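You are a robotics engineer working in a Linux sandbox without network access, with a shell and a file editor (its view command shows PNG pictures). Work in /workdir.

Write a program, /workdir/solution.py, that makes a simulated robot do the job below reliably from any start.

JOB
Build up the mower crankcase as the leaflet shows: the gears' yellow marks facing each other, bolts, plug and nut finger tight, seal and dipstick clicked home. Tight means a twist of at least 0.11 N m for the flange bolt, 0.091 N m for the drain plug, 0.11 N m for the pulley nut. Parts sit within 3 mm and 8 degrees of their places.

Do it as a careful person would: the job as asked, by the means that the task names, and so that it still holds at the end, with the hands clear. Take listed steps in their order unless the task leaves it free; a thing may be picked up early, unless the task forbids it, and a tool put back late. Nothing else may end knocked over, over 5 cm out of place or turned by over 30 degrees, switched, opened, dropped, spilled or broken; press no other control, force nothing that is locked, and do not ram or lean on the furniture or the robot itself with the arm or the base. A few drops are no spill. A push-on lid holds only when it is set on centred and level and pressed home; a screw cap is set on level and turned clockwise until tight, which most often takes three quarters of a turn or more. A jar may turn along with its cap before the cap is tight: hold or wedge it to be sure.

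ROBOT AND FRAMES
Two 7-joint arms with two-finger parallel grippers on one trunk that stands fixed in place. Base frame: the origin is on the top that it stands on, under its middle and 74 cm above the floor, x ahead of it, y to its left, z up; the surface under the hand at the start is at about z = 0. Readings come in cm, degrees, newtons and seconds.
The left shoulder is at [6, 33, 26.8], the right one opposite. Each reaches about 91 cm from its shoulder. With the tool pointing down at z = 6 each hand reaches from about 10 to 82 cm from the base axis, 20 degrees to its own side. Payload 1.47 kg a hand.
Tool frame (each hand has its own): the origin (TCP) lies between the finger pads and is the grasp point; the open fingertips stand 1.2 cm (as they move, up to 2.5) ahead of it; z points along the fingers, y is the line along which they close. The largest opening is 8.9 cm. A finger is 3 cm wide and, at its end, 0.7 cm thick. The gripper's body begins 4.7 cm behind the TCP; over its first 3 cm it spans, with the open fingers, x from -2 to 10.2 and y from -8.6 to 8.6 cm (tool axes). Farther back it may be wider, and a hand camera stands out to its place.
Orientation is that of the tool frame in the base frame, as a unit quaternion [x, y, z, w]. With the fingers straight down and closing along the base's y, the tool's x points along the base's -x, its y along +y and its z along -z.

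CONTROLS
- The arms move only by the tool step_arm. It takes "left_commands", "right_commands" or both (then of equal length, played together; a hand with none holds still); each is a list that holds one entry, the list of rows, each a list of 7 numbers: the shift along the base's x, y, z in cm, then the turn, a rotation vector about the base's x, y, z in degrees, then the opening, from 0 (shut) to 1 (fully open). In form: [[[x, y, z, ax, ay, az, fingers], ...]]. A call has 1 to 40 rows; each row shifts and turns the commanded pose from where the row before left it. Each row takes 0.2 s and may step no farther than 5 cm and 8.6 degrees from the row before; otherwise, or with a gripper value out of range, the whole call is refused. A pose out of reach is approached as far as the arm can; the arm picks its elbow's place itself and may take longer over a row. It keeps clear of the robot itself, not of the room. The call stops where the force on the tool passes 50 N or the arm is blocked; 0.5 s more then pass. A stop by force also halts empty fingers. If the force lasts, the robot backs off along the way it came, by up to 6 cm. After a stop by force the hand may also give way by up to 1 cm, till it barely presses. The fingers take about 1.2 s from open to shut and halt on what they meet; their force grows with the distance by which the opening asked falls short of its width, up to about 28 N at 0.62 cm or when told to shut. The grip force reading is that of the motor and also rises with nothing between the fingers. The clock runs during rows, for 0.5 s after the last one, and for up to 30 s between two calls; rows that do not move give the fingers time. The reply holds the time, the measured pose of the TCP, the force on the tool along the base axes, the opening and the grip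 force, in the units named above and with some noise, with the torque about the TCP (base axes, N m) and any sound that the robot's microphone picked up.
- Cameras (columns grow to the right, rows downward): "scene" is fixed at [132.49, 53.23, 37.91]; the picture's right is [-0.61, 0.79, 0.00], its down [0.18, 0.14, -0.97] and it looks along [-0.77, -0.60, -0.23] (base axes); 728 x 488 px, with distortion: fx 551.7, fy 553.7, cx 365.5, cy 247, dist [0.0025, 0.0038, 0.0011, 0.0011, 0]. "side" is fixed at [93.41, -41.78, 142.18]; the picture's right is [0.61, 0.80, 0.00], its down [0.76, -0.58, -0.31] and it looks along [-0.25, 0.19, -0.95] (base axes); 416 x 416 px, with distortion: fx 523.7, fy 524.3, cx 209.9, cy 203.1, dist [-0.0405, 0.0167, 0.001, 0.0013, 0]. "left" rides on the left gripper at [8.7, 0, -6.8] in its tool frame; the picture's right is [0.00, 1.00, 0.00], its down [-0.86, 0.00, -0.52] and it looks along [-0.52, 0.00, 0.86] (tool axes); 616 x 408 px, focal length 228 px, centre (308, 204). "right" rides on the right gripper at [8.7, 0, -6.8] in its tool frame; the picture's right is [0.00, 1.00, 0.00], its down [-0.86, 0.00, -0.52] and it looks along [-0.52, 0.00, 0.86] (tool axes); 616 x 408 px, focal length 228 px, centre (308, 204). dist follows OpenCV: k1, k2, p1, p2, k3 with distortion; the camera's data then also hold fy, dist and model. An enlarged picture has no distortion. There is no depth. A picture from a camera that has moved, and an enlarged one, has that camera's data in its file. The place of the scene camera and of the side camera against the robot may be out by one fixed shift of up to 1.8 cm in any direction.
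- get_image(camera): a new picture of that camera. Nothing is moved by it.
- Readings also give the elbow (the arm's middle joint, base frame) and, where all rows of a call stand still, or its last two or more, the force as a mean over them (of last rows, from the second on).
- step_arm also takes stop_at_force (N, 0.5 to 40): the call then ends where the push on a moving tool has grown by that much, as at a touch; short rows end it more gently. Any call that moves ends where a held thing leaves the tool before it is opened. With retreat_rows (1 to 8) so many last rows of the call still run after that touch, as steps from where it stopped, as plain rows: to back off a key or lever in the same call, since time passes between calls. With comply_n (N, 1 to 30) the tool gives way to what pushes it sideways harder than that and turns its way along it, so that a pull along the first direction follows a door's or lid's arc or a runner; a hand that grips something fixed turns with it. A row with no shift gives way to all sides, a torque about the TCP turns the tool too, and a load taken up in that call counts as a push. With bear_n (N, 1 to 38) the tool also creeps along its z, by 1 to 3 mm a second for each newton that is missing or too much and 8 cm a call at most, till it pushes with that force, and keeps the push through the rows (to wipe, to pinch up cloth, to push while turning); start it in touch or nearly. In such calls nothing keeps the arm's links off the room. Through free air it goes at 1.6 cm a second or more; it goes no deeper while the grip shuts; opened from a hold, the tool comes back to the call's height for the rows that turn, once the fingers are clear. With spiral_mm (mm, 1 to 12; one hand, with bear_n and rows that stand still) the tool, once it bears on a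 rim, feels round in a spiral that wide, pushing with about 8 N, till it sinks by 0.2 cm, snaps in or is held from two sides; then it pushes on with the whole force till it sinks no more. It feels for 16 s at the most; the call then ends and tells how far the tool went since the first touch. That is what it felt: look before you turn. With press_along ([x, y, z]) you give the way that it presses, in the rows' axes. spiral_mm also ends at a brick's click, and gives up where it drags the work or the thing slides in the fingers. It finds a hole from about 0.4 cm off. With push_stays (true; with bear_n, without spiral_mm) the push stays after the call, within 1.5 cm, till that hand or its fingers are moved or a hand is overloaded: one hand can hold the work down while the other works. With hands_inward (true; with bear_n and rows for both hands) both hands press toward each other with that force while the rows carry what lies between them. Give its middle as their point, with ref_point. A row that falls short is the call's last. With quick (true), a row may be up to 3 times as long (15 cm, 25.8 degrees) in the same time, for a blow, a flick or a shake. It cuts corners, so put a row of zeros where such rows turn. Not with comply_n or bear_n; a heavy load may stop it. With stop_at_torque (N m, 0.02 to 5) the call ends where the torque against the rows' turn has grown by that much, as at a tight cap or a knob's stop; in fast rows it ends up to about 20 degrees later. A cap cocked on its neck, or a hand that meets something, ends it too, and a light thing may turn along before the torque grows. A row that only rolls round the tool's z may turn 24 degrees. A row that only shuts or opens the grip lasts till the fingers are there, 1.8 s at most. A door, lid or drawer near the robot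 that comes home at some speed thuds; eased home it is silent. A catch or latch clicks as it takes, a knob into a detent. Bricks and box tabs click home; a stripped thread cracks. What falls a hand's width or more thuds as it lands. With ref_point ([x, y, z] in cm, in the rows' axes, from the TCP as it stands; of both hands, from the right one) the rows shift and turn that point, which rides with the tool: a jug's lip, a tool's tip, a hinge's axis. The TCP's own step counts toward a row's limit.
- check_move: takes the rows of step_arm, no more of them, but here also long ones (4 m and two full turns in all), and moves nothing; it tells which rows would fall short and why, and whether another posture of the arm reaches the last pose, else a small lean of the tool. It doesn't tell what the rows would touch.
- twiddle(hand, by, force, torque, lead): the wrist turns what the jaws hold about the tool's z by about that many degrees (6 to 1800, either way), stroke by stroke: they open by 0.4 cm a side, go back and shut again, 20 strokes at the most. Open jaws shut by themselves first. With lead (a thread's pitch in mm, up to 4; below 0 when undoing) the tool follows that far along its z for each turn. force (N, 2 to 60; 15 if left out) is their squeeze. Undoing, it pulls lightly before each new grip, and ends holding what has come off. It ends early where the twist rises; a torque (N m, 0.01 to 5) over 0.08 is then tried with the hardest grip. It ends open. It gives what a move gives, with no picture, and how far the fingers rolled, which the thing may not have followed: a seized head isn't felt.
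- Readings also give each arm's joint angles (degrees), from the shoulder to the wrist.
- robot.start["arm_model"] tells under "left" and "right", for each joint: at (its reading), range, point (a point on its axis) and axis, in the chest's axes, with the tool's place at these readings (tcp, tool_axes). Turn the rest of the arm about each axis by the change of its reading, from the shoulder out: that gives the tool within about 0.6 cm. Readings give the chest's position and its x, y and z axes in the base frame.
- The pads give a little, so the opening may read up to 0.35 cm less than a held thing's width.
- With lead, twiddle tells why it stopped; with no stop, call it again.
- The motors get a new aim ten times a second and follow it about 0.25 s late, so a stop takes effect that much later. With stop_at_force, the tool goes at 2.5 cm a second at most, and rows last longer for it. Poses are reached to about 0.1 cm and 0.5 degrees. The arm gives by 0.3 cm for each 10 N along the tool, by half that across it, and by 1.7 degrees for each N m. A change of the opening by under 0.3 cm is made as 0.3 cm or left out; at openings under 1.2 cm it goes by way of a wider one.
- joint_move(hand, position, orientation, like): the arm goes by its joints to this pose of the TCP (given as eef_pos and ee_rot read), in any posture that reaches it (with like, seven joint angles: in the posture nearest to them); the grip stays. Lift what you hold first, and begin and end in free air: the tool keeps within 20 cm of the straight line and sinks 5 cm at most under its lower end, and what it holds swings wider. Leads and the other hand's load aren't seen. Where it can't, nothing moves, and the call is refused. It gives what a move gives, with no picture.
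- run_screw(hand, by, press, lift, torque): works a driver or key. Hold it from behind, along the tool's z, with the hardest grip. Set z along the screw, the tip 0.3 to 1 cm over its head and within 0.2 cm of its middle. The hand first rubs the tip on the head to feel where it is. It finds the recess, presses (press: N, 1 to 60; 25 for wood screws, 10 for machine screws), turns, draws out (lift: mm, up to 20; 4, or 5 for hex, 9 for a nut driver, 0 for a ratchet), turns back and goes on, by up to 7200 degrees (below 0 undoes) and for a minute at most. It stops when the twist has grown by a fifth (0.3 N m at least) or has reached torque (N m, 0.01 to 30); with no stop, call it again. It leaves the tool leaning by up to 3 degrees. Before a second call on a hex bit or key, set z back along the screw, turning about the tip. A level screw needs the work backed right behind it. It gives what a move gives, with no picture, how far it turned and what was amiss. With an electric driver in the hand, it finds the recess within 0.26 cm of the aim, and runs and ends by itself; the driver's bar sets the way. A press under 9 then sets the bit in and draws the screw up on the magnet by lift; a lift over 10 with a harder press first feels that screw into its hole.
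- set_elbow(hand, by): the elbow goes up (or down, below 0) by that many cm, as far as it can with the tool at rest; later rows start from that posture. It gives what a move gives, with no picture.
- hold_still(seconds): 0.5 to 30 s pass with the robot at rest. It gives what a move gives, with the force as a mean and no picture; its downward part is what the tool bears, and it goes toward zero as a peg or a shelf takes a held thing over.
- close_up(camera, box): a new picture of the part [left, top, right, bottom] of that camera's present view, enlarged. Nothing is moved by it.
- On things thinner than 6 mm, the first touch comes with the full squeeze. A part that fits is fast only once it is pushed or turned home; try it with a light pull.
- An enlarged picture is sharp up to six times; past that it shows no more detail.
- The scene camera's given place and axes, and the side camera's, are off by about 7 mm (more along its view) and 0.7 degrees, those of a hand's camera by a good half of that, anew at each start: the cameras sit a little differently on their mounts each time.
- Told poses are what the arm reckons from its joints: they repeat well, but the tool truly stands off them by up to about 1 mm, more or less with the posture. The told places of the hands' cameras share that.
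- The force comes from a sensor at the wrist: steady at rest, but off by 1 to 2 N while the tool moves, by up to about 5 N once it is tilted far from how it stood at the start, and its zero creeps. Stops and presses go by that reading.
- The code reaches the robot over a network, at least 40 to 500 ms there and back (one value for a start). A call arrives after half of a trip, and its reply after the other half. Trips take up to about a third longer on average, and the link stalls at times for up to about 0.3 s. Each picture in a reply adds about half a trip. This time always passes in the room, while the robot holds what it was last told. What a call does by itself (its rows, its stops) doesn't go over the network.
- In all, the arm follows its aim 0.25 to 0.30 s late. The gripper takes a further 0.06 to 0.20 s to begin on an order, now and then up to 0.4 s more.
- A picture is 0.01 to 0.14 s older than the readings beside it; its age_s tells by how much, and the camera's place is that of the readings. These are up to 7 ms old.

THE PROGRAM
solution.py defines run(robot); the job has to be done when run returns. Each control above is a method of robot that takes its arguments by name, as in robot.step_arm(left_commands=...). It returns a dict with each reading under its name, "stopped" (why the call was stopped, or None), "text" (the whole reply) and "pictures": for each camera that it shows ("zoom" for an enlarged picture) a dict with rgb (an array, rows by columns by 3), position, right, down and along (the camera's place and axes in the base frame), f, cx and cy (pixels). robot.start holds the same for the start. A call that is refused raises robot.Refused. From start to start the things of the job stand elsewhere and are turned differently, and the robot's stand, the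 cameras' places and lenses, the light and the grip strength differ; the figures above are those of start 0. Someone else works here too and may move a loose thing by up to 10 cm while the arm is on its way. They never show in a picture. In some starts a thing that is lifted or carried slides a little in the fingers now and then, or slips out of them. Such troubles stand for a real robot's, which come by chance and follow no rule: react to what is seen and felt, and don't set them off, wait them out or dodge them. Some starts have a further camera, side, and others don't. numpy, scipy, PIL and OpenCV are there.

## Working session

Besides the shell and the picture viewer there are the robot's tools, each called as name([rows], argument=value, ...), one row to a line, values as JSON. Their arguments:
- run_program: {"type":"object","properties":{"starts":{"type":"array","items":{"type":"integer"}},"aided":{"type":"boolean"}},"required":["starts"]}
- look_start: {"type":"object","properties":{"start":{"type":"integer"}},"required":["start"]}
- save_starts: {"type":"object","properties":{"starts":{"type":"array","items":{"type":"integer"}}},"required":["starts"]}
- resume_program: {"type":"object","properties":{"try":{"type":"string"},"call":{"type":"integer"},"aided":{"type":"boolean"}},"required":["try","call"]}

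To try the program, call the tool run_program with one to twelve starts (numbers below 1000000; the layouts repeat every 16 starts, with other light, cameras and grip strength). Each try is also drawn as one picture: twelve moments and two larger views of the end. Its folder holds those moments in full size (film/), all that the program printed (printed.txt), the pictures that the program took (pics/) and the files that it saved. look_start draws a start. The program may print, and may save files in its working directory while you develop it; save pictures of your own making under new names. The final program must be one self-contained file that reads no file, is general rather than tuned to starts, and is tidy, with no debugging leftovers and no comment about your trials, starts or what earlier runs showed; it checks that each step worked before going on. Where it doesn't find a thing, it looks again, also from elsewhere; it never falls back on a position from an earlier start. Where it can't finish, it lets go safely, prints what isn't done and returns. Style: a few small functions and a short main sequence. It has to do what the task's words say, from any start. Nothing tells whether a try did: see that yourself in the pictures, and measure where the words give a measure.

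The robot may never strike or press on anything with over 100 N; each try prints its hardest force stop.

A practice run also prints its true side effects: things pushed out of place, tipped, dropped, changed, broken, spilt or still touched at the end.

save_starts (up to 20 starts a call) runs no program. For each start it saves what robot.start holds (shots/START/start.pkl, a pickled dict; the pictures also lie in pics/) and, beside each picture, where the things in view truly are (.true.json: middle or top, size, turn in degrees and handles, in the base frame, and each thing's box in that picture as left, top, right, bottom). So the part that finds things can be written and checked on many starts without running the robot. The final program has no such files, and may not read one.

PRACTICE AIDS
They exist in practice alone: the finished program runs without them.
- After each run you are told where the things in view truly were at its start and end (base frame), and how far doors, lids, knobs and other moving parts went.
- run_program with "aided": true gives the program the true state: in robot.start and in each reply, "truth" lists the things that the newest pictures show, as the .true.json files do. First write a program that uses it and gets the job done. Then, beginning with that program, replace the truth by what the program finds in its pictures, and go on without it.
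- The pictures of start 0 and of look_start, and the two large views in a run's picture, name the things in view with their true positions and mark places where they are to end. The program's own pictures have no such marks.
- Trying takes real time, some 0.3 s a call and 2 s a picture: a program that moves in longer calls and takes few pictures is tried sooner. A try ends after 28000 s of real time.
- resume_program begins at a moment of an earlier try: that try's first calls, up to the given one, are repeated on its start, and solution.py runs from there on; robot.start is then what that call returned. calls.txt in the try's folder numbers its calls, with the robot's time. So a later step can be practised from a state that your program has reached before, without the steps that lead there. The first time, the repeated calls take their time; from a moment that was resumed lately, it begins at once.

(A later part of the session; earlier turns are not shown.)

```bash
cd /workdir && cat src/j_building.py src/z_main.py
```

```text
# ---------------------------------------------------------------- building in

class Seat:
    """Where a part belongs.

    entry: the height at which it starts to meet its mate. top: the height at which it is clear of everything.
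    free: the height down to which it goes before it has to be pressed or screwed. lead: its thread's pitch in mm.
    snaps: whether it clicks home. sunk: how much of it is then hard to see. yaws: the turns in which it may sit.
    drop: how far it may slide down by itself where the hand cannot follow.
    """

    def __init__(self, part, place, z, entry, top=None, free=None, lead=0, snaps=False, sunk=0.0,
                 yaws=range(0, 360, 30), drop=0.5):
        self.part, self.place, self.entry, self.top = part, np.array([*place, z]), entry, top or entry
        self.free, self.lead, self.snaps, self.yaws, self.drop = free or z, lead, snaps, yaws, drop
        self.shape = part.shape.upper(sunk - 0.01)
        self.served, self.fast, self.occupant = False, not (lead or snaps), None

    def poses(self, case):
        return [case @ shift(*self.place) @ turn(Z, yaw) for yaw in self.yaws]


SHAFT_END = CRANK_STEPS[-1][1]
SEATS = [
    Seat(CRANK_GEAR, CRANK, 7.63, 9.4, SHAFT_END, yaws=[0], drop=2),
    Seat(CAMSHAFT, CAM_BORE, 4.95, 6.8, 7.2, sunk=2.7, yaws=[0]),
    Seat(GOVERNOR_GEAR, GOVERNOR_PIN, 7.6, 10.25, yaws=np.arange(0, 360, 22.5)),
    Seat(SPOOL, GOVERNOR_PIN, 9.0, 10.25),
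    Seat(THRUST_WASHER, CRANK, 9.43, 13.5, SHAFT_END, drop=1.5),
    Seat(BEARING, CRANK, 9.63, 13.5, SHAFT_END, free=12.95),
    *[Seat(DOWEL, hole, 8.5, RIM, free=8.95, sunk=2.0) for hole in DOWEL_HOLES],
    Seat(GASKET, (0, 0), RIM, 10.9, SHAFT_END, yaws=[0, 180]),
    Seat(COVER, (0, 0), LID, 11.0, SHAFT_END, yaws=[0]),
    *[Seat(BOLT, hole, 8.7, 11.28, free=9.5, lead=1.25, sunk=2.58) for hole in BOLT_HOLES],
    Seat(SEAL, CRANK, 12.13, 13.5, SHAFT_END, free=12.9, snaps=True, sunk=0.65),
    Seat(DIPSTICK, DIPSTICK_HOLE, 7.74, 11.78, free=8.4, snaps=True, sunk=4.04),
    Seat(PLUG, DRAIN_HOLE, 11.13, 12.03, free=11.8, lead=1.25, sunk=0.9),
    Seat(PULLEY, CRANK, 13.5, 15.5, SHAFT_END, yaws=[0]),
    Seat(PULLEY_WASHER, CRANK, 15.5, SHAFT_END, drop=0.8),
    Seat(NUT, CRANK, 15.8, SHAFT_END, free=16.8, lead=1.5)]
TWIST = 0.18


def line_up(bench, hand, seat):
    """Brings the held part to just over its mate; gives the height to which the hand can take it."""
    _, pose, drop = placing(bench, hand, seat, Grasp(inv(hand.load.pose), hand.gap + 0.2))
    if pose is None:
        raise Failure(f'the {seat.part.name} lies badly in the fingers')
    bench.bring(hand, shift(z=seat.top + 0.9 - pose[2, 3]) @ pose @ inv(hand.load.pose))
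    seat.served, hand.snapped = True, False
    measure(hand)
    lowest = max(seat.free, pose[2, 3] + drop)
    pose = bench.sight(hand, pose[:3, 3]) @ inv(hand.case) @ pose
    for height in sorted({seat.top + 0.25, seat.entry + 0.6, seat.entry + 0.2}, reverse=True):
        if lowest < height < hand.held[2, 3] - 0.2:
            hand.feel(shift(z=height - pose[2, 3]) @ pose @ inv(hand.load.pose))
    return lowest


def mesh(hand, seat, lowest):
    """Lifts, turns and lowers a gear whose teeth stand on those of its mate, until they pass between them."""
    for share in (0.2, -0.4, 0.6, -0.8, 0.9):
        if lowest + 0.4 < hand.held[2, 3] < seat.entry - 0.6:
            hand.rise(0.6, 0.3)
            hand.twist(share * seat.part.period)
            hand.sink(hand.held[2, 3] - lowest + 0.1, 5)


def lower(hand, seat, lowest):
    """Takes the held part down, feeling round where it stands on a rim; tells whether it got there."""
    for force in (5, 6, 12):
        beyond = 0.03 * force if lowest == seat.free else 0
        hand.sink(max(hand.held[2, 3] - lowest, 0) + beyond, force)
        if seat.part in (CAMSHAFT, GOVERNOR_GEAR):
            mesh(hand, seat, lowest)
        if hand.held[2, 3] < lowest + 0.2:
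            break
        if force < 7:
            hand.rows([np.zeros(6)] * 3, bear_n=8, spiral_mm=3, press_along=[0, 0, -1])
    measure(hand)
    return hand.held[2, 3] < lowest + 0.25


def screw_in(hand, seat):
    """Turns the part between the fingers until it is tight."""
    for _ in range(4):
        reply = hand.call('twiddle', hand=hand.name, by=1800, force=15, torque=TWIST, lead=seat.lead)
        hand.aim, hand.opening = hand.pose, hand.gap
        seat.fast = 'rose to the torque' in reply['text']
        if seat.fast or reply['stopped']:
            break


def wring(hand):
    """Works a tight part in by twisting it to and fro under a push, which makes the arm give way outwards."""
    hand.grip(0)
    for force, times in ((8, 1), (12, 2)):
        rows = np.outer(([5] * 4 + [-5] * 8 + [5] * 4) * times, [0, 0, 0, 0, 0, 1.0])
        rows[:4, :3] = -0.0025 * force * hand.outward(hand.pose[:3, 3])
        hand.rows(rows, bear_n=force, press_along=[0, 0, -1], comply_n=2)


def leave(hand, seat):
    """Screws or wrings in the part that is between the fingers, if it needs that, and lets go."""
    hand.load = None
    seat.fast |= seat.snaps and hand.snapped
    if seat.part is DOWEL:
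        wring(hand)
    screw_in(hand, seat) if seat.lead else release(hand)
    hand.rise(4)


def deliver(bench, seat):
    """Fetches the part and leaves it in its seat."""
    if seat.part is GASKET:
        return lay_gasket(bench, bench.holder or take_gasket(bench, seat), seat)
    hand = next(filter(None, (fetch(bench, seat) for _ in range(4))), None)
    if hand is None:
        raise Failure(f'the {seat.part.name} lies badly')
    for _ in range(3):
        if lower(hand, seat, line_up(bench, hand, seat)):
            return leave(hand, seat)
        hand.rise(seat.top + 1.5 - hand.held[2, 3], 0.5)
        measure(hand)
    raise Failure(f'the {seat.part.name} does not go in')


def examine(bench, seat):
    """The part as it is seen in its seat, or None."""
    part = seat.part
    hand, views = bench.regard(seat.occupant or Thing(part, seat.poses(bench.case)[0]), 2)
    seen, pose = [], seat.poses(hand.case)[0]
    leans = [turn(turn(Z, way)[:3, 0], 6) for way in range(0, 360, 60) if part in (DOWEL, SEAL)]
    for height, lean in itertools.product(np.arange(0, seat.entry + 0.4 - pose[2, 3], 0.3), [np.eye(4), *leans]):
        guess = shift(z=height) @ pose @ lean
        found, score = fit(seat.shape, orient(part, guess, views) if part.period == 60 else guess, views,
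                           (.05, .05, .15, 2, 2, 3), searches=2)
        found = orient(part, found, views) if part.mark else found
        seen.append(Thing(part, bench.case @ inv(hand.case) @ found, score - 0.02 * height))
    best = max(seen, key=lambda thing: thing.score)
    if best.score < (0.52 if part in SMALL else 0.45):
        return None
    share = colouring(part, seat.shape, hand.case @ inv(bench.case) @ best.pose, views[0])
    return best if part.colour in ('grey', 'steel') or share > (0.7 if part is GASKET else 0.05) else None


def misfit(bench, seat, thing):
    """How far the part is from home, as a share of what is allowed; the turn of a marked gear is judged apart."""
    home = min(seat.poses(bench.case), key=lambda pose: abs(offset(pose, thing.pose)[5]))
    x, y, z = thing.middle - carry(home, seat.part.middle)
    yaw = offset(home, thing.pose)[5] * (len(seat.yaws) <= 2 and not seat.part.mark)
    return max(np.hypot(x, y) / 0.3, abs(z) / 0.25, abs(yaw) / 8, tilt(thing.pose) / min(8, 12 / seat.part.radius))


# For pressing with the fingertips: the opening and the places on the part's top.
PRESSES = {GOVERNOR_GEAR: (1.2, [(0, 0)]), GASKET: (1.3, DOWEL_HOLES), COVER: (3.4, [CRANK])}


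def press(bench, seat, thing, forces):
    """Pushes the part down with the fingertips, leaning the hand where the shaft's end would meet its palm."""
    gap, places = PRESSES.get(seat.part, (2.3 if tuple(seat.place[:2]) == CRANK else 0, [(0, 0)]))
    relief, points = bench.relief(), gripper(gap)
    for place in places:
        top = carry(bench.case, seat.place + [*place, seat.part.height])
        poses = [downward(top, yaw, pitch) @ shift(1.25 * np.sign(pitch), 0, -fingertip(gap))
                 for yaw in range(0, 360, 30) for pitch in (0, 34)]
        options = [(strain(hand, pose) + 0.02 * (180 - tilt(pose)), hand, pose) for pose in poses
                   if relief.clearance(shift(z=0.15) @ pose, points) > 0 for hand in bench.hands]
        cost, hand, pose = min(options, key=lambda option: option[0], default=(np.inf, None, None))
        if cost == np.inf:
            raise Failure(f'there is no room to press the {seat.part.name}')
        pose, above = hand.case @ inv(bench.case) @ pose, thing.points[:, 2].max() - top[2] + 1
        hand.grip(gap)
        bench.bring(hand, shift(z=max(above, seat.top + 1 - top[2])) @ pose)
        hand.feel(shift(z=above - 0.7) @ pose)
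        hand.snapped = False
        for force in forces:
            if not hand.snapped:
                hand.push(np.clip(hand.pose[2, 3] - pose[2, 3], 0, above), force)
                hand.go(shift(z=hand.pose[2, 3] - pose[2, 3] + 0.4) @ pose, 0.5)
        seat.fast |= seat.snaps and (hand.snapped or max(forces) > 40)
        hand.rise(max(4, seat.top + 1 - top[2]))


def regrip(bench, seat, thing):
    """Brings open fingers round the part in its seat once more; gives their hand."""
    for _, hand, grasp, opening in pick_options(bench, thing, top_grasps(seat.part)):
        bench.tried.append(thing.pose @ grasp.tool)
        hand.grip(opening)
        bench.bring(hand, thing.pose @ grasp.tool @ shift(z=-3.5))
        reach_for(hand, Thing(seat.part, bench.sight(hand, thing.middle) @ inv(bench.case) @ thing.pose), grasp)
        return hand
    raise Failure(f'the fingers have no room at the {seat.part.name}')


def retime(bench, seat, cam, limit):
    """Whether the yellow marks face each other; if they do not, the camshaft is meshed anew and turned."""
    crank = examine(bench, SEATS[0])
    if crank is None:
        raise Failure('the crank gear is not seen in its place')
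    crank_yaw, cam_yaw = (offset(bench.case, gear.pose)[5] for gear in (crank, cam))
    if max(abs(crank_yaw), abs(cam_yaw)) < limit:
        return True
    hand = regrip(bench, seat, cam)
    close_on(hand, Thing(CAMSHAFT, hand.case @ inv(bench.case) @ cam.pose), HANDLES[CAMSHAFT][0])
    skipped = round((crank_yaw + 2 * cam_yaw) / CRANK_GEAR.period)
    if skipped:
        hand.rise(1.2, 0.3)
        hand.twist(-skipped * CAMSHAFT.period)
        lower(hand, seat, seat.free)
    hand.twist(wrap(crank_yaw + 2 * cam_yaw, CRANK_GEAR.period) / 4 - offset(hand.case, hand.held)[5])
    leave(hand, seat)
    return False


def mend(bench, seat, thing, count):
    """Goes on with a part that is in its seat but not home, harder each time; in the end it is to be put in anew."""
    if seat.lead or seat.part is DOWEL and count % 3 != 1:
        leave(regrip(bench, seat, thing), seat)
    elif seat.part is DOWEL:
        press(bench, seat, thing, (25,))
    elif seat.snaps:
        press(bench, seat, thing, (40, 40, 55) if count else (40, 40))
    elif seat.part is BEARING:
        press(bench, seat, thing, (40, 55) if count > 1 else (40,))
    elif count % 3 < 2:
        press(bench, seat, thing, (15,) if count % 3 else (8,))
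    else:
        seat.served = False
        bench.loose.append(thing)


# ---------------------------------------------------------------- the job

TROUBLES = Failure, ValueError, cv2.error  # the last two arise where a picture shows too little to work on


def recover(bench):
    """After a failure: both hands draw back, and what they hold is laid down, except for the gasket."""
    for hand in sorted(bench.hands, key=lambda hand: hand.load is not None):
        hand.aim = hand.pose
        if hand.gap < 0.08:
            hand.load = None
        elif hand.load is None and hand.opening < hand.gap - 0.3:
            release(hand)
        if hand.pose[2, 3] < 24:
            hand.move(shift(z=4) @ hand.aim if hand.load or tilt(hand.aim) > 150 else hand.aim @ shift(z=-4), 1.0)
    for hand in bench.hands:
        if hand.load and hand.load.part is not GASKET:
            lay_down(bench, hand)


def trace(bench, seat, in_seat):
    """Looks for a lost part on the case and on the board; in_seat tells whether it may have fallen into place."""
    seat.part.tumble()
    thing = bench.fallen(seat.part)
    away = norm((thing.middle - carry(bench.case, seat.place))[:2]) if thing else np.inf
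    seat.served = in_seat and away < 0.5 + seat.part.radius
    if not seat.served:
        bench.loose += filter(None, [thing])
        bench.survey()


def check(bench, seat, count):
    """Looks at the part in its seat, which has been done count times before; mends it unless it is home."""
    thing = examine(bench, seat)
    if thing is None:
        return trace(bench, seat, False)
    bench.loose = [other for other in bench.loose if not other.same(thing)]
    share = 0.7 if count < 2 else 1
    if not (seat.fast and misfit(bench, seat, thing) < share):
        return mend(bench, seat, thing, count)
    return thing if seat.part is not CAMSHAFT or retime(bench, seat, thing, 8 * share) else None


def install(bench, seat):
    """Builds one part in and goes on with it until it is seen to be home."""
    bench.built = [thing for thing in bench.built if thing is not seat.occupant]
    trouble, counts, seat.occupant, bench.before = None, itertools.count(), None, None
    for attempt in range(14):
        try:
            if trouble:
                recover(bench)
            if bench.before is None:
                bench.memorise()
            elif isinstance(trouble, Slip) or trouble and attempt % 3 == 2 and not (seat.served or bench.holder):
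                trace(bench, seat, True)
            trouble = None
            if not seat.served:
                deliver(bench, seat)
            seat.occupant = check(bench, seat, next(counts))
            if seat.occupant:
                return bench.built.append(seat.occupant)
        except TROUBLES as failure:
            trouble, seat.served = failure, seat.served and not bench.holder
            print(f'{failure}; trying again')
    raise Failure(f'the {seat.part.name} could not be built in')


def retire(bench):
    """Sets down whatever is still held and takes both hands away."""
    with contextlib.suppress(*TROUBLES):
        recover(bench)
    for hand in bench.hands:
        with contextlib.suppress(*TROUBLES):
            if hand.load:
                hand.sink(hand.pose[2, 3])
                release(hand)
                hand.back_off(4)
            bench.park(hand)


def run(robot):
    bench = Bench(robot)
    try:
        bench.get_bearings()
        bench.survey()
        for seat in SEATS:
            install(bench, seat)
            if seat.part is GOVERNOR_GEAR:  # meshing it may have turned the marked gears
                install(bench, SEATS[1])
    except TROUBLES as failure:
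        print(f'Stopped: {failure}. Not done:', ', '.join(seat.part.name for seat in SEATS if not seat.occupant))
    retire(bench)
```

```bash
cd /workdir && cat src/f_bench.py src/c_models.py
```

```text
# ---------------------------------------------------------------- the bench

class Bench:
    """Both hands, the case, the parts that lie about and those that are built in."""

    def __init__(self, robot):
        readings = dict(robot.start)
        self.hands = [Hand(robot, name, readings) for name in ('left', 'right')]
        self.case, self.loose, self.built, self.tried = shift(50), [], [], []
        self.ground, self.tiles, self.before = Relief(self.case), [], None

    @property
    def holder(self):
        """The hand that holds a part, if any."""
        return next((hand for hand in self.hands if hand.load), None)

    def relief(self, without=None):
        return self.ground.with_parts(thing for thing in self.loose + self.built if thing is not without)

    def setbacks(self, pose):
        """What it costs to reach again for a place where a grasp has failed."""
        return 1.5 * sum(norm(pose[:3, 3] - other[:3, 3]) < 1 and np.vdot(pose[:3, :3], other[:3, :3]) > 2.88
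                         for other in self.tried)

    def other(self, hand):
        return self.hands[hand is self.hands[0]]

    def park(self, hand):
        if hand.aim[1, 3] * hand.side < 47 or hand.aim[2, 3] < 25:
            hand.travel(downward((44, 48 * hand.side, 30), 180), self.relief())

    def bring(self, hand, goal):
        """Takes the hand to the goal after the other one has made room."""
        self.park(self.other(hand))
        relief = self.relief()
        for stop in self.detour(hand, goal, relief) if hand.load and hand.load.part.radius < 4 else ():
            hand.travel(stop, relief)
        hand.travel(goal, relief)

    def detour(self, hand, goal, relief):
        """Poses on the way to the goal that keep a held part off the places where a fall would be worst."""
        start, end = (carry(inv(self.case) @ pose, hand.load.middle)[:2] for pose in (hand.aim, goal))
        corners = list(itertools.product((-9, 9), (-13, 13)))
        gates = [(-9, end[1]), (9, end[1]), (end[0], -13), (end[0], 13)]
        poses = {place: shift(*self.case[:3, :3] @ [*(place - end), 2]) @ goal for place in corners + gates}
        toll = {place: 1 + 3 * strain(hand, pose) + 99 * (relief.clearance(pose, hand.points()) < 1.5)
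                for place, pose in poses.items()}
        pitfalls = PITFALLS[any(thing.part is COVER for thing in self.built):]

        def cost(way):
            line = dotted([start, *way, end], 0.5)[:, :2]
            risk = sum(weight * (np.abs(line - box[:2]) < box[2:]).all(1).sum() for *box, weight in pitfalls)
            return risk + 0.06 * len(line) + sum(map(toll.get, way))
        ways = [(), *((place,) for place in poses), *itertools.product(corners, gates)]
        return [poses[place] for place in min(ways, key=cost)]

    def sight(self, hand, place):
        """The case's pose as it shows round this place from where the hand now stands."""
        top = ([Thing(Part('case', '', CASE, pieces=[CASE.marks[:, :3]]), self.case)]
               + [thing for thing in self.built if thing.part in (GASKET, COVER)])[-1]
        near = carry(top.pose, top.part.shape.marks[:, :3])
        view = hand.look(near[np.argsort(norm((near - place)[:, :2]))[:len(near) // 3]], 0.3)
        if hand.load:
            view.blind |= view.silhouette(carry(hand.pose, hand.load.points), 3)
        expected = hand.case @ inv(self.case) @ top.pose
        seen, score = fit(top.part.shape, expected, [view], (.1, .1, .02, 0, 0, .1), shift(*place))
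        return seen @ inv(expected) @ hand.case if score > 0.4 else hand.case

    def get_bearings(self):
        """Finds the case and, on it, how each camera really sits on its hand."""
        for hand in self.hands:
            for x, y, z in ((44, 5, 32), (41, -3, 35), (47, 10, 30)):
                self.bring(hand, downward((x, y * hand.side, z), 180, 15))
                view = hand.look(box_corners(50, 0, 12, 24, 0) + RIM * Z)
                case = scan(CASE, [shift(50) @ turn(Z, yaw) for yaw in range(-12, 13, 3)], view, 16, 0.3)[0]
                views = [(hand.pose, view)]
                for place, yaw in (((0, 0, 24), 90), ((0, 0, 24), 270), ((-3, 20 * hand.side, 28), 180)):
                    self.bring(hand, downward(carry(case, place), yaw))
                    views.append((hand.pose, hand.look(carry(case, CASE.marks[:, :3]), 1.5)))
                camera, case, error = calibrate(views, case)
                if error < 1.5:
                    break
            else:
                raise Failure('the crankcase was not found')
            hand.camera, hand.case, self.case, self.ground = camera, case, case, Relief(case)

    def survey(self, stray=0.0):
        """Looks the whole board over, from this far off the usual places, and notes where the loose parts lie."""
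        views, board = [], carry(self.case, np.mgrid[-15:16, -40:41, 1:2].reshape(3, -1).T)
        for hand in sorted(self.hands, key=lambda hand: abs(hand.aim[1, 3])):
            tiles = []
            for x, y in ((11, 11), (-8, 11), (-8, 35), (10, 35)):
                middle = carry(self.case, (x + stray, (y + stray) * hand.side, 0))
                self.bring(hand, downward(middle + (-7, 0, 32), 180, 15))
                tiles.append(hand.look(box_corners(*middle[:2], 12, 15, 0), 0))
            wood = [view.sample(tints(view), view.project(board[view.shows(board)])[None])[0] for view in tiles]
            for view in tiles:
                view.wood = hand.wood = np.median(np.vstack(wood), 0)
            views += tiles
        wanted = [part for part in KIT if sum(thing.part is part for thing in self.built) < part.count]
        found = inventory(views, self.case, wanted, [] if stray else self.tiles)
        self.loose, self.tiles = [thing for thing in self.loose if thing.on_case] + found, self.tiles or views

    def overview(self, hand):
        """A picture of the whole case, always from the same place."""
        hand.grip(2)
        self.bring(hand, downward(carry(self.case, (-8, 0, 30)), 180, 15))
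        return hand.look(carry(self.case, box_corners(-2.5, 0, 10, 10, 0) + RIM * Z))

    def memorise(self):
        """Keeps a picture of the case as it is now."""
        hand = min(self.hands, key=lambda hand: abs(hand.aim[1, 3]))
        self.before = hand, self.overview(hand)

    def fallen(self, part):
        """What has turned up on the case since it was memorised, taken to be this part, or None."""
        hand, before = self.before
        view = self.overview(hand)
        within = np.any([view.silhouette(carry(self.case, box_corners(*box))) for box in CASE_BOXES], 0)
        changed, scale = np.float32(changes(before, view, RIM) & within), view.f / (view.pose[2, 3] - RIM)
        dense = changed * (cv2.GaussianBlur(changed, (0, 0), 0.2 * scale) > 0.6)
        middle = cv2.minMaxLoc(cv2.GaussianBlur(dense, (0, 0), 0.2 * min(part.shape.size, 10) * scale))[3]
        top = max([RIM, *(thing.span[1] for thing in self.built)])
        sight = np.array([view.ray(middle, z) for z in np.arange(top, 5, -0.1)])
        hits = sight[self.ground.with_parts(self.built).above(sight) < 0]
        if len(hits) and dense.sum() > 0.15 * part.radius * scale ** 2:
            return Thing(part, shift(*hits[0]), float(part in SMALL))
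        return None

    def viewpoints(self, thing):
        """A hand and two poses for it, from which its camera sees the thing from above and aslant."""
        relief, around, heights = self.relief(), self.relief(thing), np.arange(6, 25, 2) + 1.5 * thing.part.radius
        for limit, height, hiding, lean in itertools.product((0.5, 9), heights, (0.1, 0.4), (0, 15)):
            for hand in sorted(self.hands, key=lambda hand: -hand.side * thing.middle[1]):
                now, points = heading(-hand.aim[:3, 0]), gripper(hand.gap)
                leaning = shift(*thing.middle) @ turn(np.cross(hand.outward(thing.middle), Z), lean)
                for yaw in sorted(range(0, 360, 30), key=lambda yaw: abs(wrap(yaw - now))):
                    aslant = leaning @ downward(height * Z, yaw)
                    poses = [aslant @ turn(Y, 10) @ shift(-8), aslant]
                    if all(around.hidden(thing, (pose @ hand.camera)[:3, 3]) < hiding
                           and relief.clearance(pose, points) > 2 and strain(hand, pose) < limit for pose in poses):
                        return hand, poses
        raise OutOfSight(f'no hand gets near the {thing.part.name}')

    def regard(self, thing, margin):
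        """Two close views of the thing, and the hand that took them."""
        hand, poses = self.viewpoints(thing)
        views = []
        for pose in poses:
            self.bring(hand, pose)
            views.append(hand.look(thing.points, margin))
        return hand, views

    def inspect(self, thing):
        """Replaces a loose thing by what a close look from two sides shows round it; gives what is at its place."""
        try:
            hand, views = self.regard(thing, 2.5)
        except OutOfSight:
            return None
        finally:
            self.loose.remove(thing)
        masks = free_colours(views[0], self.case, [other for other in self.loose if other.part not in SMALL])
        seen = [found for part in (SMALL if thing.part in SMALL else [thing.part]) if not thing.on_case
                for found in candidates(part, views, masks[part.colour], hand.case, thing.pose)]
        if thing.on_case or thing.part.fell and thing.part in LARGE and all(found.score < 0.5 for found in seen):
            seen += [found for found in hunt(thing, views) if found.score > 0.45]
        away = {found: norm((found.middle - thing.middle)[:2]) for found in seen}
        seen.sort(key=lambda found: 0.03 * away[found] + 0.05 * (tilt(found.pose) > 150) - found.score)
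        kept = [found for found in seen if away[found] < 2.5 and found.score > 0.33][:1]
        for found in seen if thing.part in SMALL and not thing.on_case else ():
            if found.score > 0.45 and not any(found.overlaps(other) or found.gap_to(other) < 0.5 for other in kept):
                kept.append(found)
        for found in kept:
            level(found, views)
        self.loose = [other for other in self.loose if not any(map(other.same, kept))] + kept
        return kept[0] if kept and away[kept[0]] < 2.5 else None

    def promise(self, thing):
        """How much is to be hoped from going for this thing next."""
        return thing.score - 0.5 * sum(norm(pose[:3, 3] - thing.middle) < 5 for pose in self.tried)

    def find(self, part):
        """A loose part of this kind, freshly seen, with its neighbours known."""
        for stray in (-3, 1.5, 0):
            for _ in range(12):
                likely = [thing for thing in self.loose if (part in SMALL if thing.vague else thing.part is part)]
                found = likely and self.inspect(max(likely, key=self.promise))
                if found and found.part is part:
                    for other in [other for other in self.loose if other.crowds(found)]:
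                        if other in self.loose:
                            self.inspect(other)
                    return min((thing for thing in self.loose if thing.part is part and not thing.vague),
                               key=lambda thing: norm(thing.middle - found.middle))
            part.tumble()
            self.survey(stray)
            self.loose += filter(None, [self.fallen(part)])
        raise Failure(f'the {part.name} is nowhere to be seen')


# ---------------------------------------------------------------- the case and its parts
# Places are given in the case's frame: under its middle, at the height of the table.

BOARD, RIM = 1.0, 9.48
LID = RIM + 0.2
CRANK, CAM_BORE, GOVERNOR_PIN = (0, -1.85), (0, 3.55), (0, -5.45)
CRANK_STEPS = [(1.4, 7.63), (1.1, 9.4), (1.0, 13.5), (0.8, 15.5), (0.5, 17.15)]
BOLT_HOLES = [(5.1, 8.46), (-5.1, -8.46), (5.1, -8.46), (-5.1, 8.46)]
DOWEL_HOLES = [(-6.05, -4.0), (6.05, 4.0)]
DIPSTICK_HOLE, DRAIN_HOLE = (2.9, -5.95), (2.2, 5.15)


def rounded_box(x, y, radius, z):
    angles = np.radians([90 * k + a for k in range(5) for a in (0, 30, 60, 90)][:17])
    corners = np.repeat([(1, 1), (-1, 1), (-1, -1), (1, -1), (1, 1)], 4, 0)[:17] * [x - radius, y - radius]
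    return np.c_[corners + radius * np.c_[np.cos(angles), np.sin(angles)], np.full(17, z)]


def joint_face(z):
    """The outline that case, gasket and cover share: a rounded box with six eyes."""
    lines = [[(-2.5, 8.77 * s, z), (2.5, 8.77 * s, z)] for s in (1, -1)]
    lines += [[(5.42 * s, -5.9 * s, z), (5.42 * s, 3.1 * s, z)] for s in (1, -1)]
    for x, y in BOLT_HOLES + DOWEL_HOLES:
        corner = (x, y) in BOLT_HOLES
        eye = ring(1.1 if corner else 1.04, z, x, y)[1:]
        lines += [ring(0.45 if corner else 0.55, z, x, y),
                  np.roll(eye, 230 - 2 * round(heading((x, 0.6 * y * corner))), 0)[:460]]
    return lines


def teeth(count, root, tooth_at):
    """Cross-section of a gear of radius 1 with a tooth at the angle tooth_at."""
    def section(angle):
        phase = np.abs(wrap((np.degrees(angle) - tooth_at) * count / 360, 1))
        return np.interp(phase, (0.035, 0.175, 0.25), (1, (1 + root) / 2, root))
    return section


def rod(*profile, section=None):
    return [(0, profile[0][1]), *profile, (0, profile[-1][1])], section


def tube(*profile):
    return profile, None


class Part:
    """A kind of part. Its frame has the origin under it and stands as it is built in.

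    rests: the tilts in which it may lie about. period: the turn about z after which its shape looks
    the same (0 if it is round). mark: a spot of yellow paint. flat: the edge of a D-shaped hole.
    """

    def __init__(self, name, colour, shape, rests=(0,), period=0, count=1, mark=None, flat=None, pieces=None):
        self.name, self.colour, self.shape, self.count = name, colour, shape, count
        self.rests, self.period, self.mark, self.flat, self.fell = rests, period, mark, flat, False
        self.pieces = pieces or shape.pieces
        self.points = np.vstack(self.pieces)
        self.height, self.radius = self.points[:, 2].max(), norm(self.points[:, :2]).max()
        self.middle, self.flip = np.array([0, 0, self.height / 2]), shift(z=self.height) @ turn(X, 180)

    def tumble(self):
        """Allows for a part that may have fallen: it can lie any way, and a bearing may show only its steel."""
        self.fell = True
        if self.radius < 4:
            self.rests = sorted({*self.rests, 30, 60, 90, *((120, 140, 180) if self in GEARS else ())})
            self.colour = 'blue or grey' if self is BEARING else self.colour

    def attitudes(self, rest):
        """Ways to lie on a level top at this tilt, with the middle over the origin."""
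        upright = rest % 180 == 0
        step = np.clip(30 / self.radius, 4, 20) if upright else 15
        for angle in np.arange(0, max(self.period, 1) if upright else 360, step):
            pose = turn(Z, angle) @ turn(Y, rest) @ shift(*-self.middle)
            yield shift(z=-carry(pose, self.points)[:, 2].min()) @ pose


def slab(lines, bottom=0.0):
    points = np.vstack([dotted(line, 0.7)[:, :3] for line in lines])
    return np.vstack([points, points * [1, 1, 0] + bottom * Z])


def eyes(z):
    return [slab([ring(1.1, z, *hole)]) for hole in BOLT_HOLES + DOWEL_HOLES]


def band(z):
    """Convex pieces that together make up the gasket."""
    outer, inner = rounded_box(5.42, 8.77, 2.87, z), rounded_box(4.7, 8.05, 2.15, z)
    return [slab([outer[k:k + 3], inner[k:k + 3]]) for k in range(15)] + eyes(z)


CASE = Shape(lines=[*joint_face(RIM), rounded_box(4.7, 8.05, 2.15, RIM)], spacing=0.2)
CRANK_GEAR = Part('crank gear', 'grey', Shape(
    rod((1.97, 0), (1.97, 0.98), section=teeth(16, 0.77, 90)), rod((1.45, 0.98), (1.45, 1.8)),
    lines=[ring(1.16, 1.8)], bore=1.15), period=22.5, mark=(0, 1.33, 1.85))
CAMSHAFT = Part('camshaft', 'grey', Shape(
    rod((3.8, 2.7), (3.8, 3.62), section=teeth(32, 0.875, 95.625)),
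    rod((0.7, 3.62), (0.7, 5.72), (0.52, 6.0)), rod((0.52, 0), (0.7, 0.28), (0.7, 2.7)),
    lines=[ring(2.9, 3.62), ring(1.1, 3.62)], spacing=0.15), rests=(0, 41), period=11.25, mark=(0, -2.2, 3.62))
GOVERNOR_GEAR = Part('governor gear', 'grey', Shape(
    rod((1.97, 0), (1.97, 0.92), section=teeth(16, 0.77, 101.25)), rod((1.22, 0.92), (1.22, 1.37)),
    lines=[ring(0.84, 1.39), ring(0.335, 1.39)]), period=22.5)
SPOOL = Part('governor spool', 'red', Shape(
    rod((0.9, 0), (0.9, 0.15), (0.62, 0.15), (0.62, 1.68), (0.52, 1.8)), spacing=0.08), rests=(0, 99, 180))
THRUST_WASHER = Part('thrust washer', 'orange', Shape(tube((0.98, 0), (1.7, 0), (1.7, 0.19), (0.98, 0.19))))
BEARING = Part('bearing', 'blue', Shape(
    tube((0.98, 0), (2.0, 0), (2.0, 1.1), (1.92, 1.2), (1.03, 1.2), (0.98, 1.1)),
    lines=[ring(1.67, 1.2), ring(1.27, 1.2)]))
DOWEL = Part('dowel', 'steel', Shape(
    rod((0.37, 0), (0.5, 0.14), (0.5, 2.26), (0.37, 2.4)), spacing=0.08), rests=(0, 65, 90), count=2)
GASKET = Part('gasket', 'green', Shape(
    lines=[*joint_face(0.2), rounded_box(4.7, 8.05, 2.15, 0.2)], spacing=0.2), period=180, pieces=band(0.2))
BOSSES = [ring(2.2, 3.1, *CRANK), ring(0.85, 2.1, *DIPSTICK_HOLE), ring(0.93, 2.35, *DRAIN_HOLE)]
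COVER = Part('cover', 'grey', Shape(lines=[
    *joint_face(1.6), *BOSSES, ring(1.74, 3.1, *CRANK), ring(0.54, 2.1, *DIPSTICK_HOLE),
    ring(0.57, 2.35, *DRAIN_HOLE)], spacing=0.2),
    pieces=[slab([rounded_box(5.42, 8.77, 2.87, 1.6)]), *eyes(1.6), *(slab([boss], 1.6) for boss in BOSSES)],
    period=360)
BOLT = Part('bolt', 'steel', Shape(
    rod((0.3, 0), (0.38, 0.1), (0.38, 2.58), (0.9, 2.58), (0.9, 2.71)),
    rod((0.652, 2.71), (0.652, 3.61), (0.575, 3.7), section=hexagon), spacing=0.1),
    rests=(0, 55, 78, 100, 180), period=60, count=4)
SEAL = Part('seal', 'red', Shape(tube(
    (0.96, 0.1), (1.06, 0), (1.5, 0), (1.6, 0.1), (1.6, 0.9), (1.5, 1.0), (1.06, 1.0), (0.96, 0.9))), rests=(0, 35))
DIPSTICK = Part('dipstick', 'yellow', Shape(rod(
    (0.11, 0), (0.2, 0.1), (0.2, 3.33), (0.34, 3.33), (0.47, 3.47), (0.47, 4.04), (1.0, 4.04), (1.0, 5.67),
    (0.8, 5.8)), spacing=0.1), rests=(0, 90))
PLUG = Part('drain plug', 'yellow', Shape(
    rod((0.355, 0), (0.47, 0.12), (0.47, 0.9), (1.0, 0.9), (1.0, 1.02)),
    rod((0.8, 1.02), (0.8, 2.1), section=hexagon), spacing=0.1), rests=(0, 98, 180), period=60)
PULLEY = Part('pulley', 'grey', Shape(
    rod((2.7, 0), (2.7, 0.18), (1.9, 0.8), (1.9, 1.2), (2.7, 1.82), (2.7, 2.0)), lines=[ring(0.84, 2.0)], bore=0.8),
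    flat=Shape(lines=[[(-0.5, y, z), (0.5, y, z)] for y, z in ((-0.67, 2.0), (-0.6, 1.92))], spacing=0.03))
PULLEY_WASHER = Part('pulley washer', 'grey', Shape(tube((0.57, 0), (1.48, 0), (1.48, 0.3), (0.57, 0.3))))
NUT = Part('nut', 'steel', Shape(
    rod((0.82, 0), (0.82, 1.1), section=hexagon), lines=[ring(0.61, 1.1), ring(0.61, 0)], bore=0.53, spacing=0.08),
    rests=(0, 30, 90), period=60)
LARGE = [CAMSHAFT, BEARING, PULLEY, CRANK_GEAR, GOVERNOR_GEAR, DIPSTICK, PLUG, SEAL, SPOOL, THRUST_WASHER,
         PULLEY_WASHER]
SMALL = [BOLT, NUT, DOWEL]
GEARS = [CRANK_GEAR, CAMSHAFT, GOVERNOR_GEAR]
PINS = [BOLT, DOWEL, DIPSTICK, PLUG, SPOOL]
REVERSIBLE = [THRUST_WASHER, BEARING, DOWEL, SEAL, PULLEY, PULLEY_WASHER, NUT]
KIT = [part for part in [GASKET, COVER, *LARGE, *SMALL] for _ in range(part.count)]

# The fittings of the kit's board, as boxes: middle x, middle y, half length, half width, top.
CASE_BOXES = [(0, 0, 6.2, 9.6, RIM), (0, 0, 7.1, 5.1, RIM), (-9.2, -1.85, 3.2, 3.6, 8.3), (*CRANK, 1, 1, 17.2)]
FITTINGS = [(0, 0, 16, 41, BOARD), (0, 0, 7.5, 11, 1.8), (5, 17.5, 1.15, 1.15, 5.0), (9.5, -25, 1.3, 1.3, 2.5),
            (13, 24.5, 1.15, 1.15, 2.2), (7, -39, 0.3, 0.3, 2.2), (5, -16.5, 0.85, 0.85, 2.1),
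            (5, -16.5, 1.9, 0.25, 1.9), (5, 33, 0.45, 0.45, 2.3), (5, 33, 1.7, 0.25, 1.9),
            *[(13, y, 1.15, 1.15, 1.8) for y in (-9, -4)], *[(-8, y, 6.3, 0.35, 2.0) for y in (-22, -33)],
            *[(13, y, 0.95, 0.95, 3.55) for y in (2, 7.5, 13, 18.5)]]
# Where a fallen part is hard to get back, first the open case: middle x and y, half length and width, and how hard.
PITFALLS = [(0, 0, 6.5, 10, 0.5), (10.75, 4.5, 4.25, 15.5, 0.3), (-11, -1.85, 5, 5, 0.2), (5, -16.5, 3.5, 3.5, 0.2)]
TABLE_FRONT, LEAFLET_FRONT = 69.5, 31.0
```

```bash
cd /workdir && cat dev/e9.py | head -80; echo ------; cat dev/e11.py; echo ------; cat dev/fp.py | head -30; echo -----; grep -n "def fit" -A32 src/b_vision.py; cat src/a_geometry.py | sed -n 15,81p
```

```text
_examine, _lower, _press, _lay, _shove, _fallen, _survey, _detour, _regrip = examine, lower, press, lay_down, shove, Bench.fallen, Bench.survey, Bench.detour, regrip
def examine(bench, seat):
    t = _examine(bench, seat)
    say(' EXAMINE', seat.part.name, t and (show(inv(bench.case) @ shift(*-bench.case[:3, :3] @ seat.place) @ t.pose), round(float(t.score), 2), 'misfit', round(float(misfit(bench, seat, t)), 2), seat.fast))
    return t
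def lower(hand, seat, lowest):
    say(' LOWER from', show(hand.held), 'to', round(lowest, 2)); r = _lower(hand, seat, lowest); say(' LOWERED', r, show(hand.held)); return r
def press(bench, seat, thing, force):
    say(' PRESS', force); _press(bench, seat, thing, force); say(' PRESSED', seat.fast)
def regrip(bench, seat, thing):
    say(' REGRIP'); return _regrip(bench, seat, thing)
def lay_down(bench, hand):
    say(' LAY DOWN', hand.load.part.name); return _lay(bench, hand)
def shove(bench, thing, hand, start, end):
    say(' SHOVE', thing.part.name, show(thing.pose), 'tool', show(start), 'by', (end - start)[:2, 3]); _shove(bench, thing, hand, start, end); say(' SHOVED', show(thing.pose))
def fallen(self, part):
    r = _fallen(self, part); say(' FALLEN', part.name, r and carry(inv(self.case), r.pose[:3, 3])); return r
def survey(self, *a):
    _survey(self, *a); say(' SURVEY', ' '.join(f"{t.part.name[:8]}{'?' * t.vague}{carry(inv(self.case), t.middle)[:2].round().astype(int).tolist()}" for t in self.loose).replace(', ', ','))
def detour(self, hand, goal, relief):
    r = _detour(self, hand, goal, relief)
    if r: say('  detour', [carry(inv(self.case) @ p, hand.load.middle).round(1).tolist() for p in [hand.aim, *r, goal]])
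    return r
Bench.fallen, Bench.survey, Bench.detour = fallen, survey, detour
def print(*a): say('FAIL', *a, traceback.format_exc() if sys.exc_info()[0] and not issubclass(sys.exc_info()[0], Failure) else '')
def run(robot):
    say('layout', layout(robot)); b = Bench(robot); bad = []; COUNT['layout'] = layout(robot); COUNT['bench'] = b
    try:
        b.get_bearings(); b.survey()
    except Exception:
        say(traceback.format_exc()); _print(traceback.format_exc()[-300:]); return
    for k, seat in enumerate(SEATS[:COUNT.get('until', 20)]):
        COUNT['step'] = k
        say('STEP', k, seat.part.name, 'call', COUNT['call'], 't', b.hands[0].readings['time_s'])
        keep(kind='state', step=k, call=COUNT['call'], case=b.case, hands=[(h.camera, h.case, h.wood, h.aim, h.opening) for h in b.hands],
             things=[[(t.part.name, t.pose, t.score, t.vague) for t in g] for g in (b.loose, b.built)])
        try:
            install(b, seat)
            if seat.part is GOVERNOR_GEAR: install(b, SEATS[1])
        except Exception as e:
            say('GAVE UP', traceback.format_exc() if not isinstance(e, Failure) else e); bad.append(k)
            if len(bad) > 2: break
            try: recover(b)
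            except Exception: say('FAIL2', traceback.format_exc()); break
    _print('bad', bad, 'last', k)
    retire(b)
    say('END t', b.hands[0].readings['time_s'], 'wall', time.time() - COUNT['wall'], 'cpu', time.process_time())
------
def run(robot):
    b = Bench(robot); COUNT['bench'] = b
    b.get_bearings(); b.survey(); res = []
    for k in (0, 4, 18):
        COUNT['step'] = k; say('STEP', k, SEATS[k].part.name, 'call', COUNT['call'], 't', b.hands[0].readings['time_s'])
        try:
            for i in range({0: 0, 4: 1, 18: 2}[k]):
                hand = fetch(b, SEATS[k]); res.append((k, round(hand.gap, 2))); say('GOT', show(hand.load.pose))
                lay_down(b, hand)
            if k < 18: install(b, SEATS[k]); res.append((k, 'in'))
        except Failure as e:
            res.append((k, str(e))); say('FAIL', e); recover(b)
    _print(res)
------
FP={0: [50.7, 9.1, 29.3, 34.6, -30.6, 33.4], 1: [35.9, 15.7, 35.5, 37.3, -11.8, 32.1], 2: [37.2, 12.2, 33.6, 35.3, -16.9, 35.6], 3: [43.0, 17.0, 30.3, 35.0, -17.5, 35.6], 4: [36.0, 15.3, 31.5, 35.8, -16.0, 35.9], 5: [38.6, 6.7, 35.2, 32.6, -21.8, 37.2], 6: [33.6, 20.1, 37.9, 36.5, -14.4, 34.2], 7: [41.2, 21.0, 32.4, 36.5, -14.2, 31.7], 8: [37.6, 10.9, 34.2, 37.7, -26.8, 35.0], 9: [38.4, 7.9, 32.8, 36.9, -27.9, 36.8], 10: [40.2, 22.9, 28.6, 38.0, -9.4, 36.5], 11: [42.6, 18.0, 29.0, 35.9, -15.8, 37.3], 12: [40.5, 22.5, 30.8, 55.0, -33.1, 30.8], 13: [37.3, 12.1, 34.4, 37.1, -12.7, 38.0], 14: [31.8, 4.4, 38.6, 41.4, -34.3, 30.9], 15: [46.2, 2.3, 32.8, 37.0, -27.8, 33.2]}
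def layout(robot): return min(FP,key=lambda k:norm(np.array(FP[k])-np.r_[robot.start['left_eef_pos'],robot.start['right_eef_pos']]))
-----
206:def fit(shape, pose, views, spread, about=None, searches=1):
207-    """The pose near the given one that suits the views best, and how well it does (0 to 1).
208-
209-    spread tells how far it may be off: three shifts and three turns, in the frame about if one is given.
210-    """
211-    about = shift(*pose[:3, 3]) if about is None else about
212-    basis = (np.kron(np.eye(2), about[:3, :3]) * spread).T[np.array(spread) > 0]
213-    basis[:, :3] += np.cross(np.radians(basis[:, 3:]), pose[:3, 3] - about[:3, 3])
214-    step, found = np.zeros(len(basis)), pose
215-    for search in range(searches):
216-        scale = 0.4 ** search
217-        reach = np.percentile(norm(profiles(shape, found, views, basis * scale, 1)[1]), 90)
218-        along, slopes = profiles(shape, found, views, basis * scale, int(np.clip(2.5 * reach, 6, 120)))
219-        step += scale * explore(along, slopes, step)
220-        found = nudge(pose, step @ basis)
221-    for _ in range(3):
222-        step += settle(*profiles(shape, found, views, basis, 7), step)
223-        found = nudge(pose, step @ basis)
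224-    return found, match(shape, found, views)
225-
226-
227-def match(shape, pose, views):
228-    return float(profiles(shape, pose, views, np.eye(6)[:1], 1)[0].max(1).mean())
from scipy.spatial.transform import Rotation

X, Y, Z = np.eye(3)
RANDOM = np.random.default_rng(0)


# ---------------------------------------------------------------- poses

def shift(x=0.0, y=0.0, z=0.0):
    pose = np.eye(4)
    pose[:3, 3] = x, y, z
    return pose


def turn(axis, degrees=1.0):
    pose = np.eye(4)
    pose[:3, :3] = cv2.Rodrigues(np.radians(degrees) * np.asarray(axis, float))[0]
    return pose


def frame(position, axes):
    pose = shift(*position)
    pose[:3, :3] = axes
    return pose


def nudge(pose, step):
    """The pose shifted by step[:3] and turned about its own origin by step[3:], in the outer axes."""
    return frame(pose[:3, 3] + step[:3], turn(step[3:])[:3, :3] @ pose[:3, :3])


def offset(start, end):
    """The step for which nudge(start, step) is end."""
    spin = Rotation.from_matrix(end[:3, :3] @ start[:3, :3].T).as_rotvec()
    return np.r_[end[:3, 3] - start[:3, 3], np.degrees(spin)]


def carry(pose, points):
    return np.asarray(points) @ pose[:3, :3].T + pose[:3, 3]


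def norm(vectors):
    return np.linalg.norm(vectors, axis=-1)


def unit(vectors):
    return vectors / (norm(vectors)[..., None] + 1e-12)


def heading(vector):
    return np.degrees(np.arctan2(vector[1], vector[0]))


def tilt(pose):
    return np.degrees(np.arccos(np.clip(pose[2, 2], -1, 1)))


def slant(pose):
    """How far a part is from lying flat, either way up."""
    return min(tilt(pose), 180 - tilt(pose))


def wrap(angle, period=360.0):
    return (angle + period / 2) % period - period / 2


inv = np.linalg.inv
```

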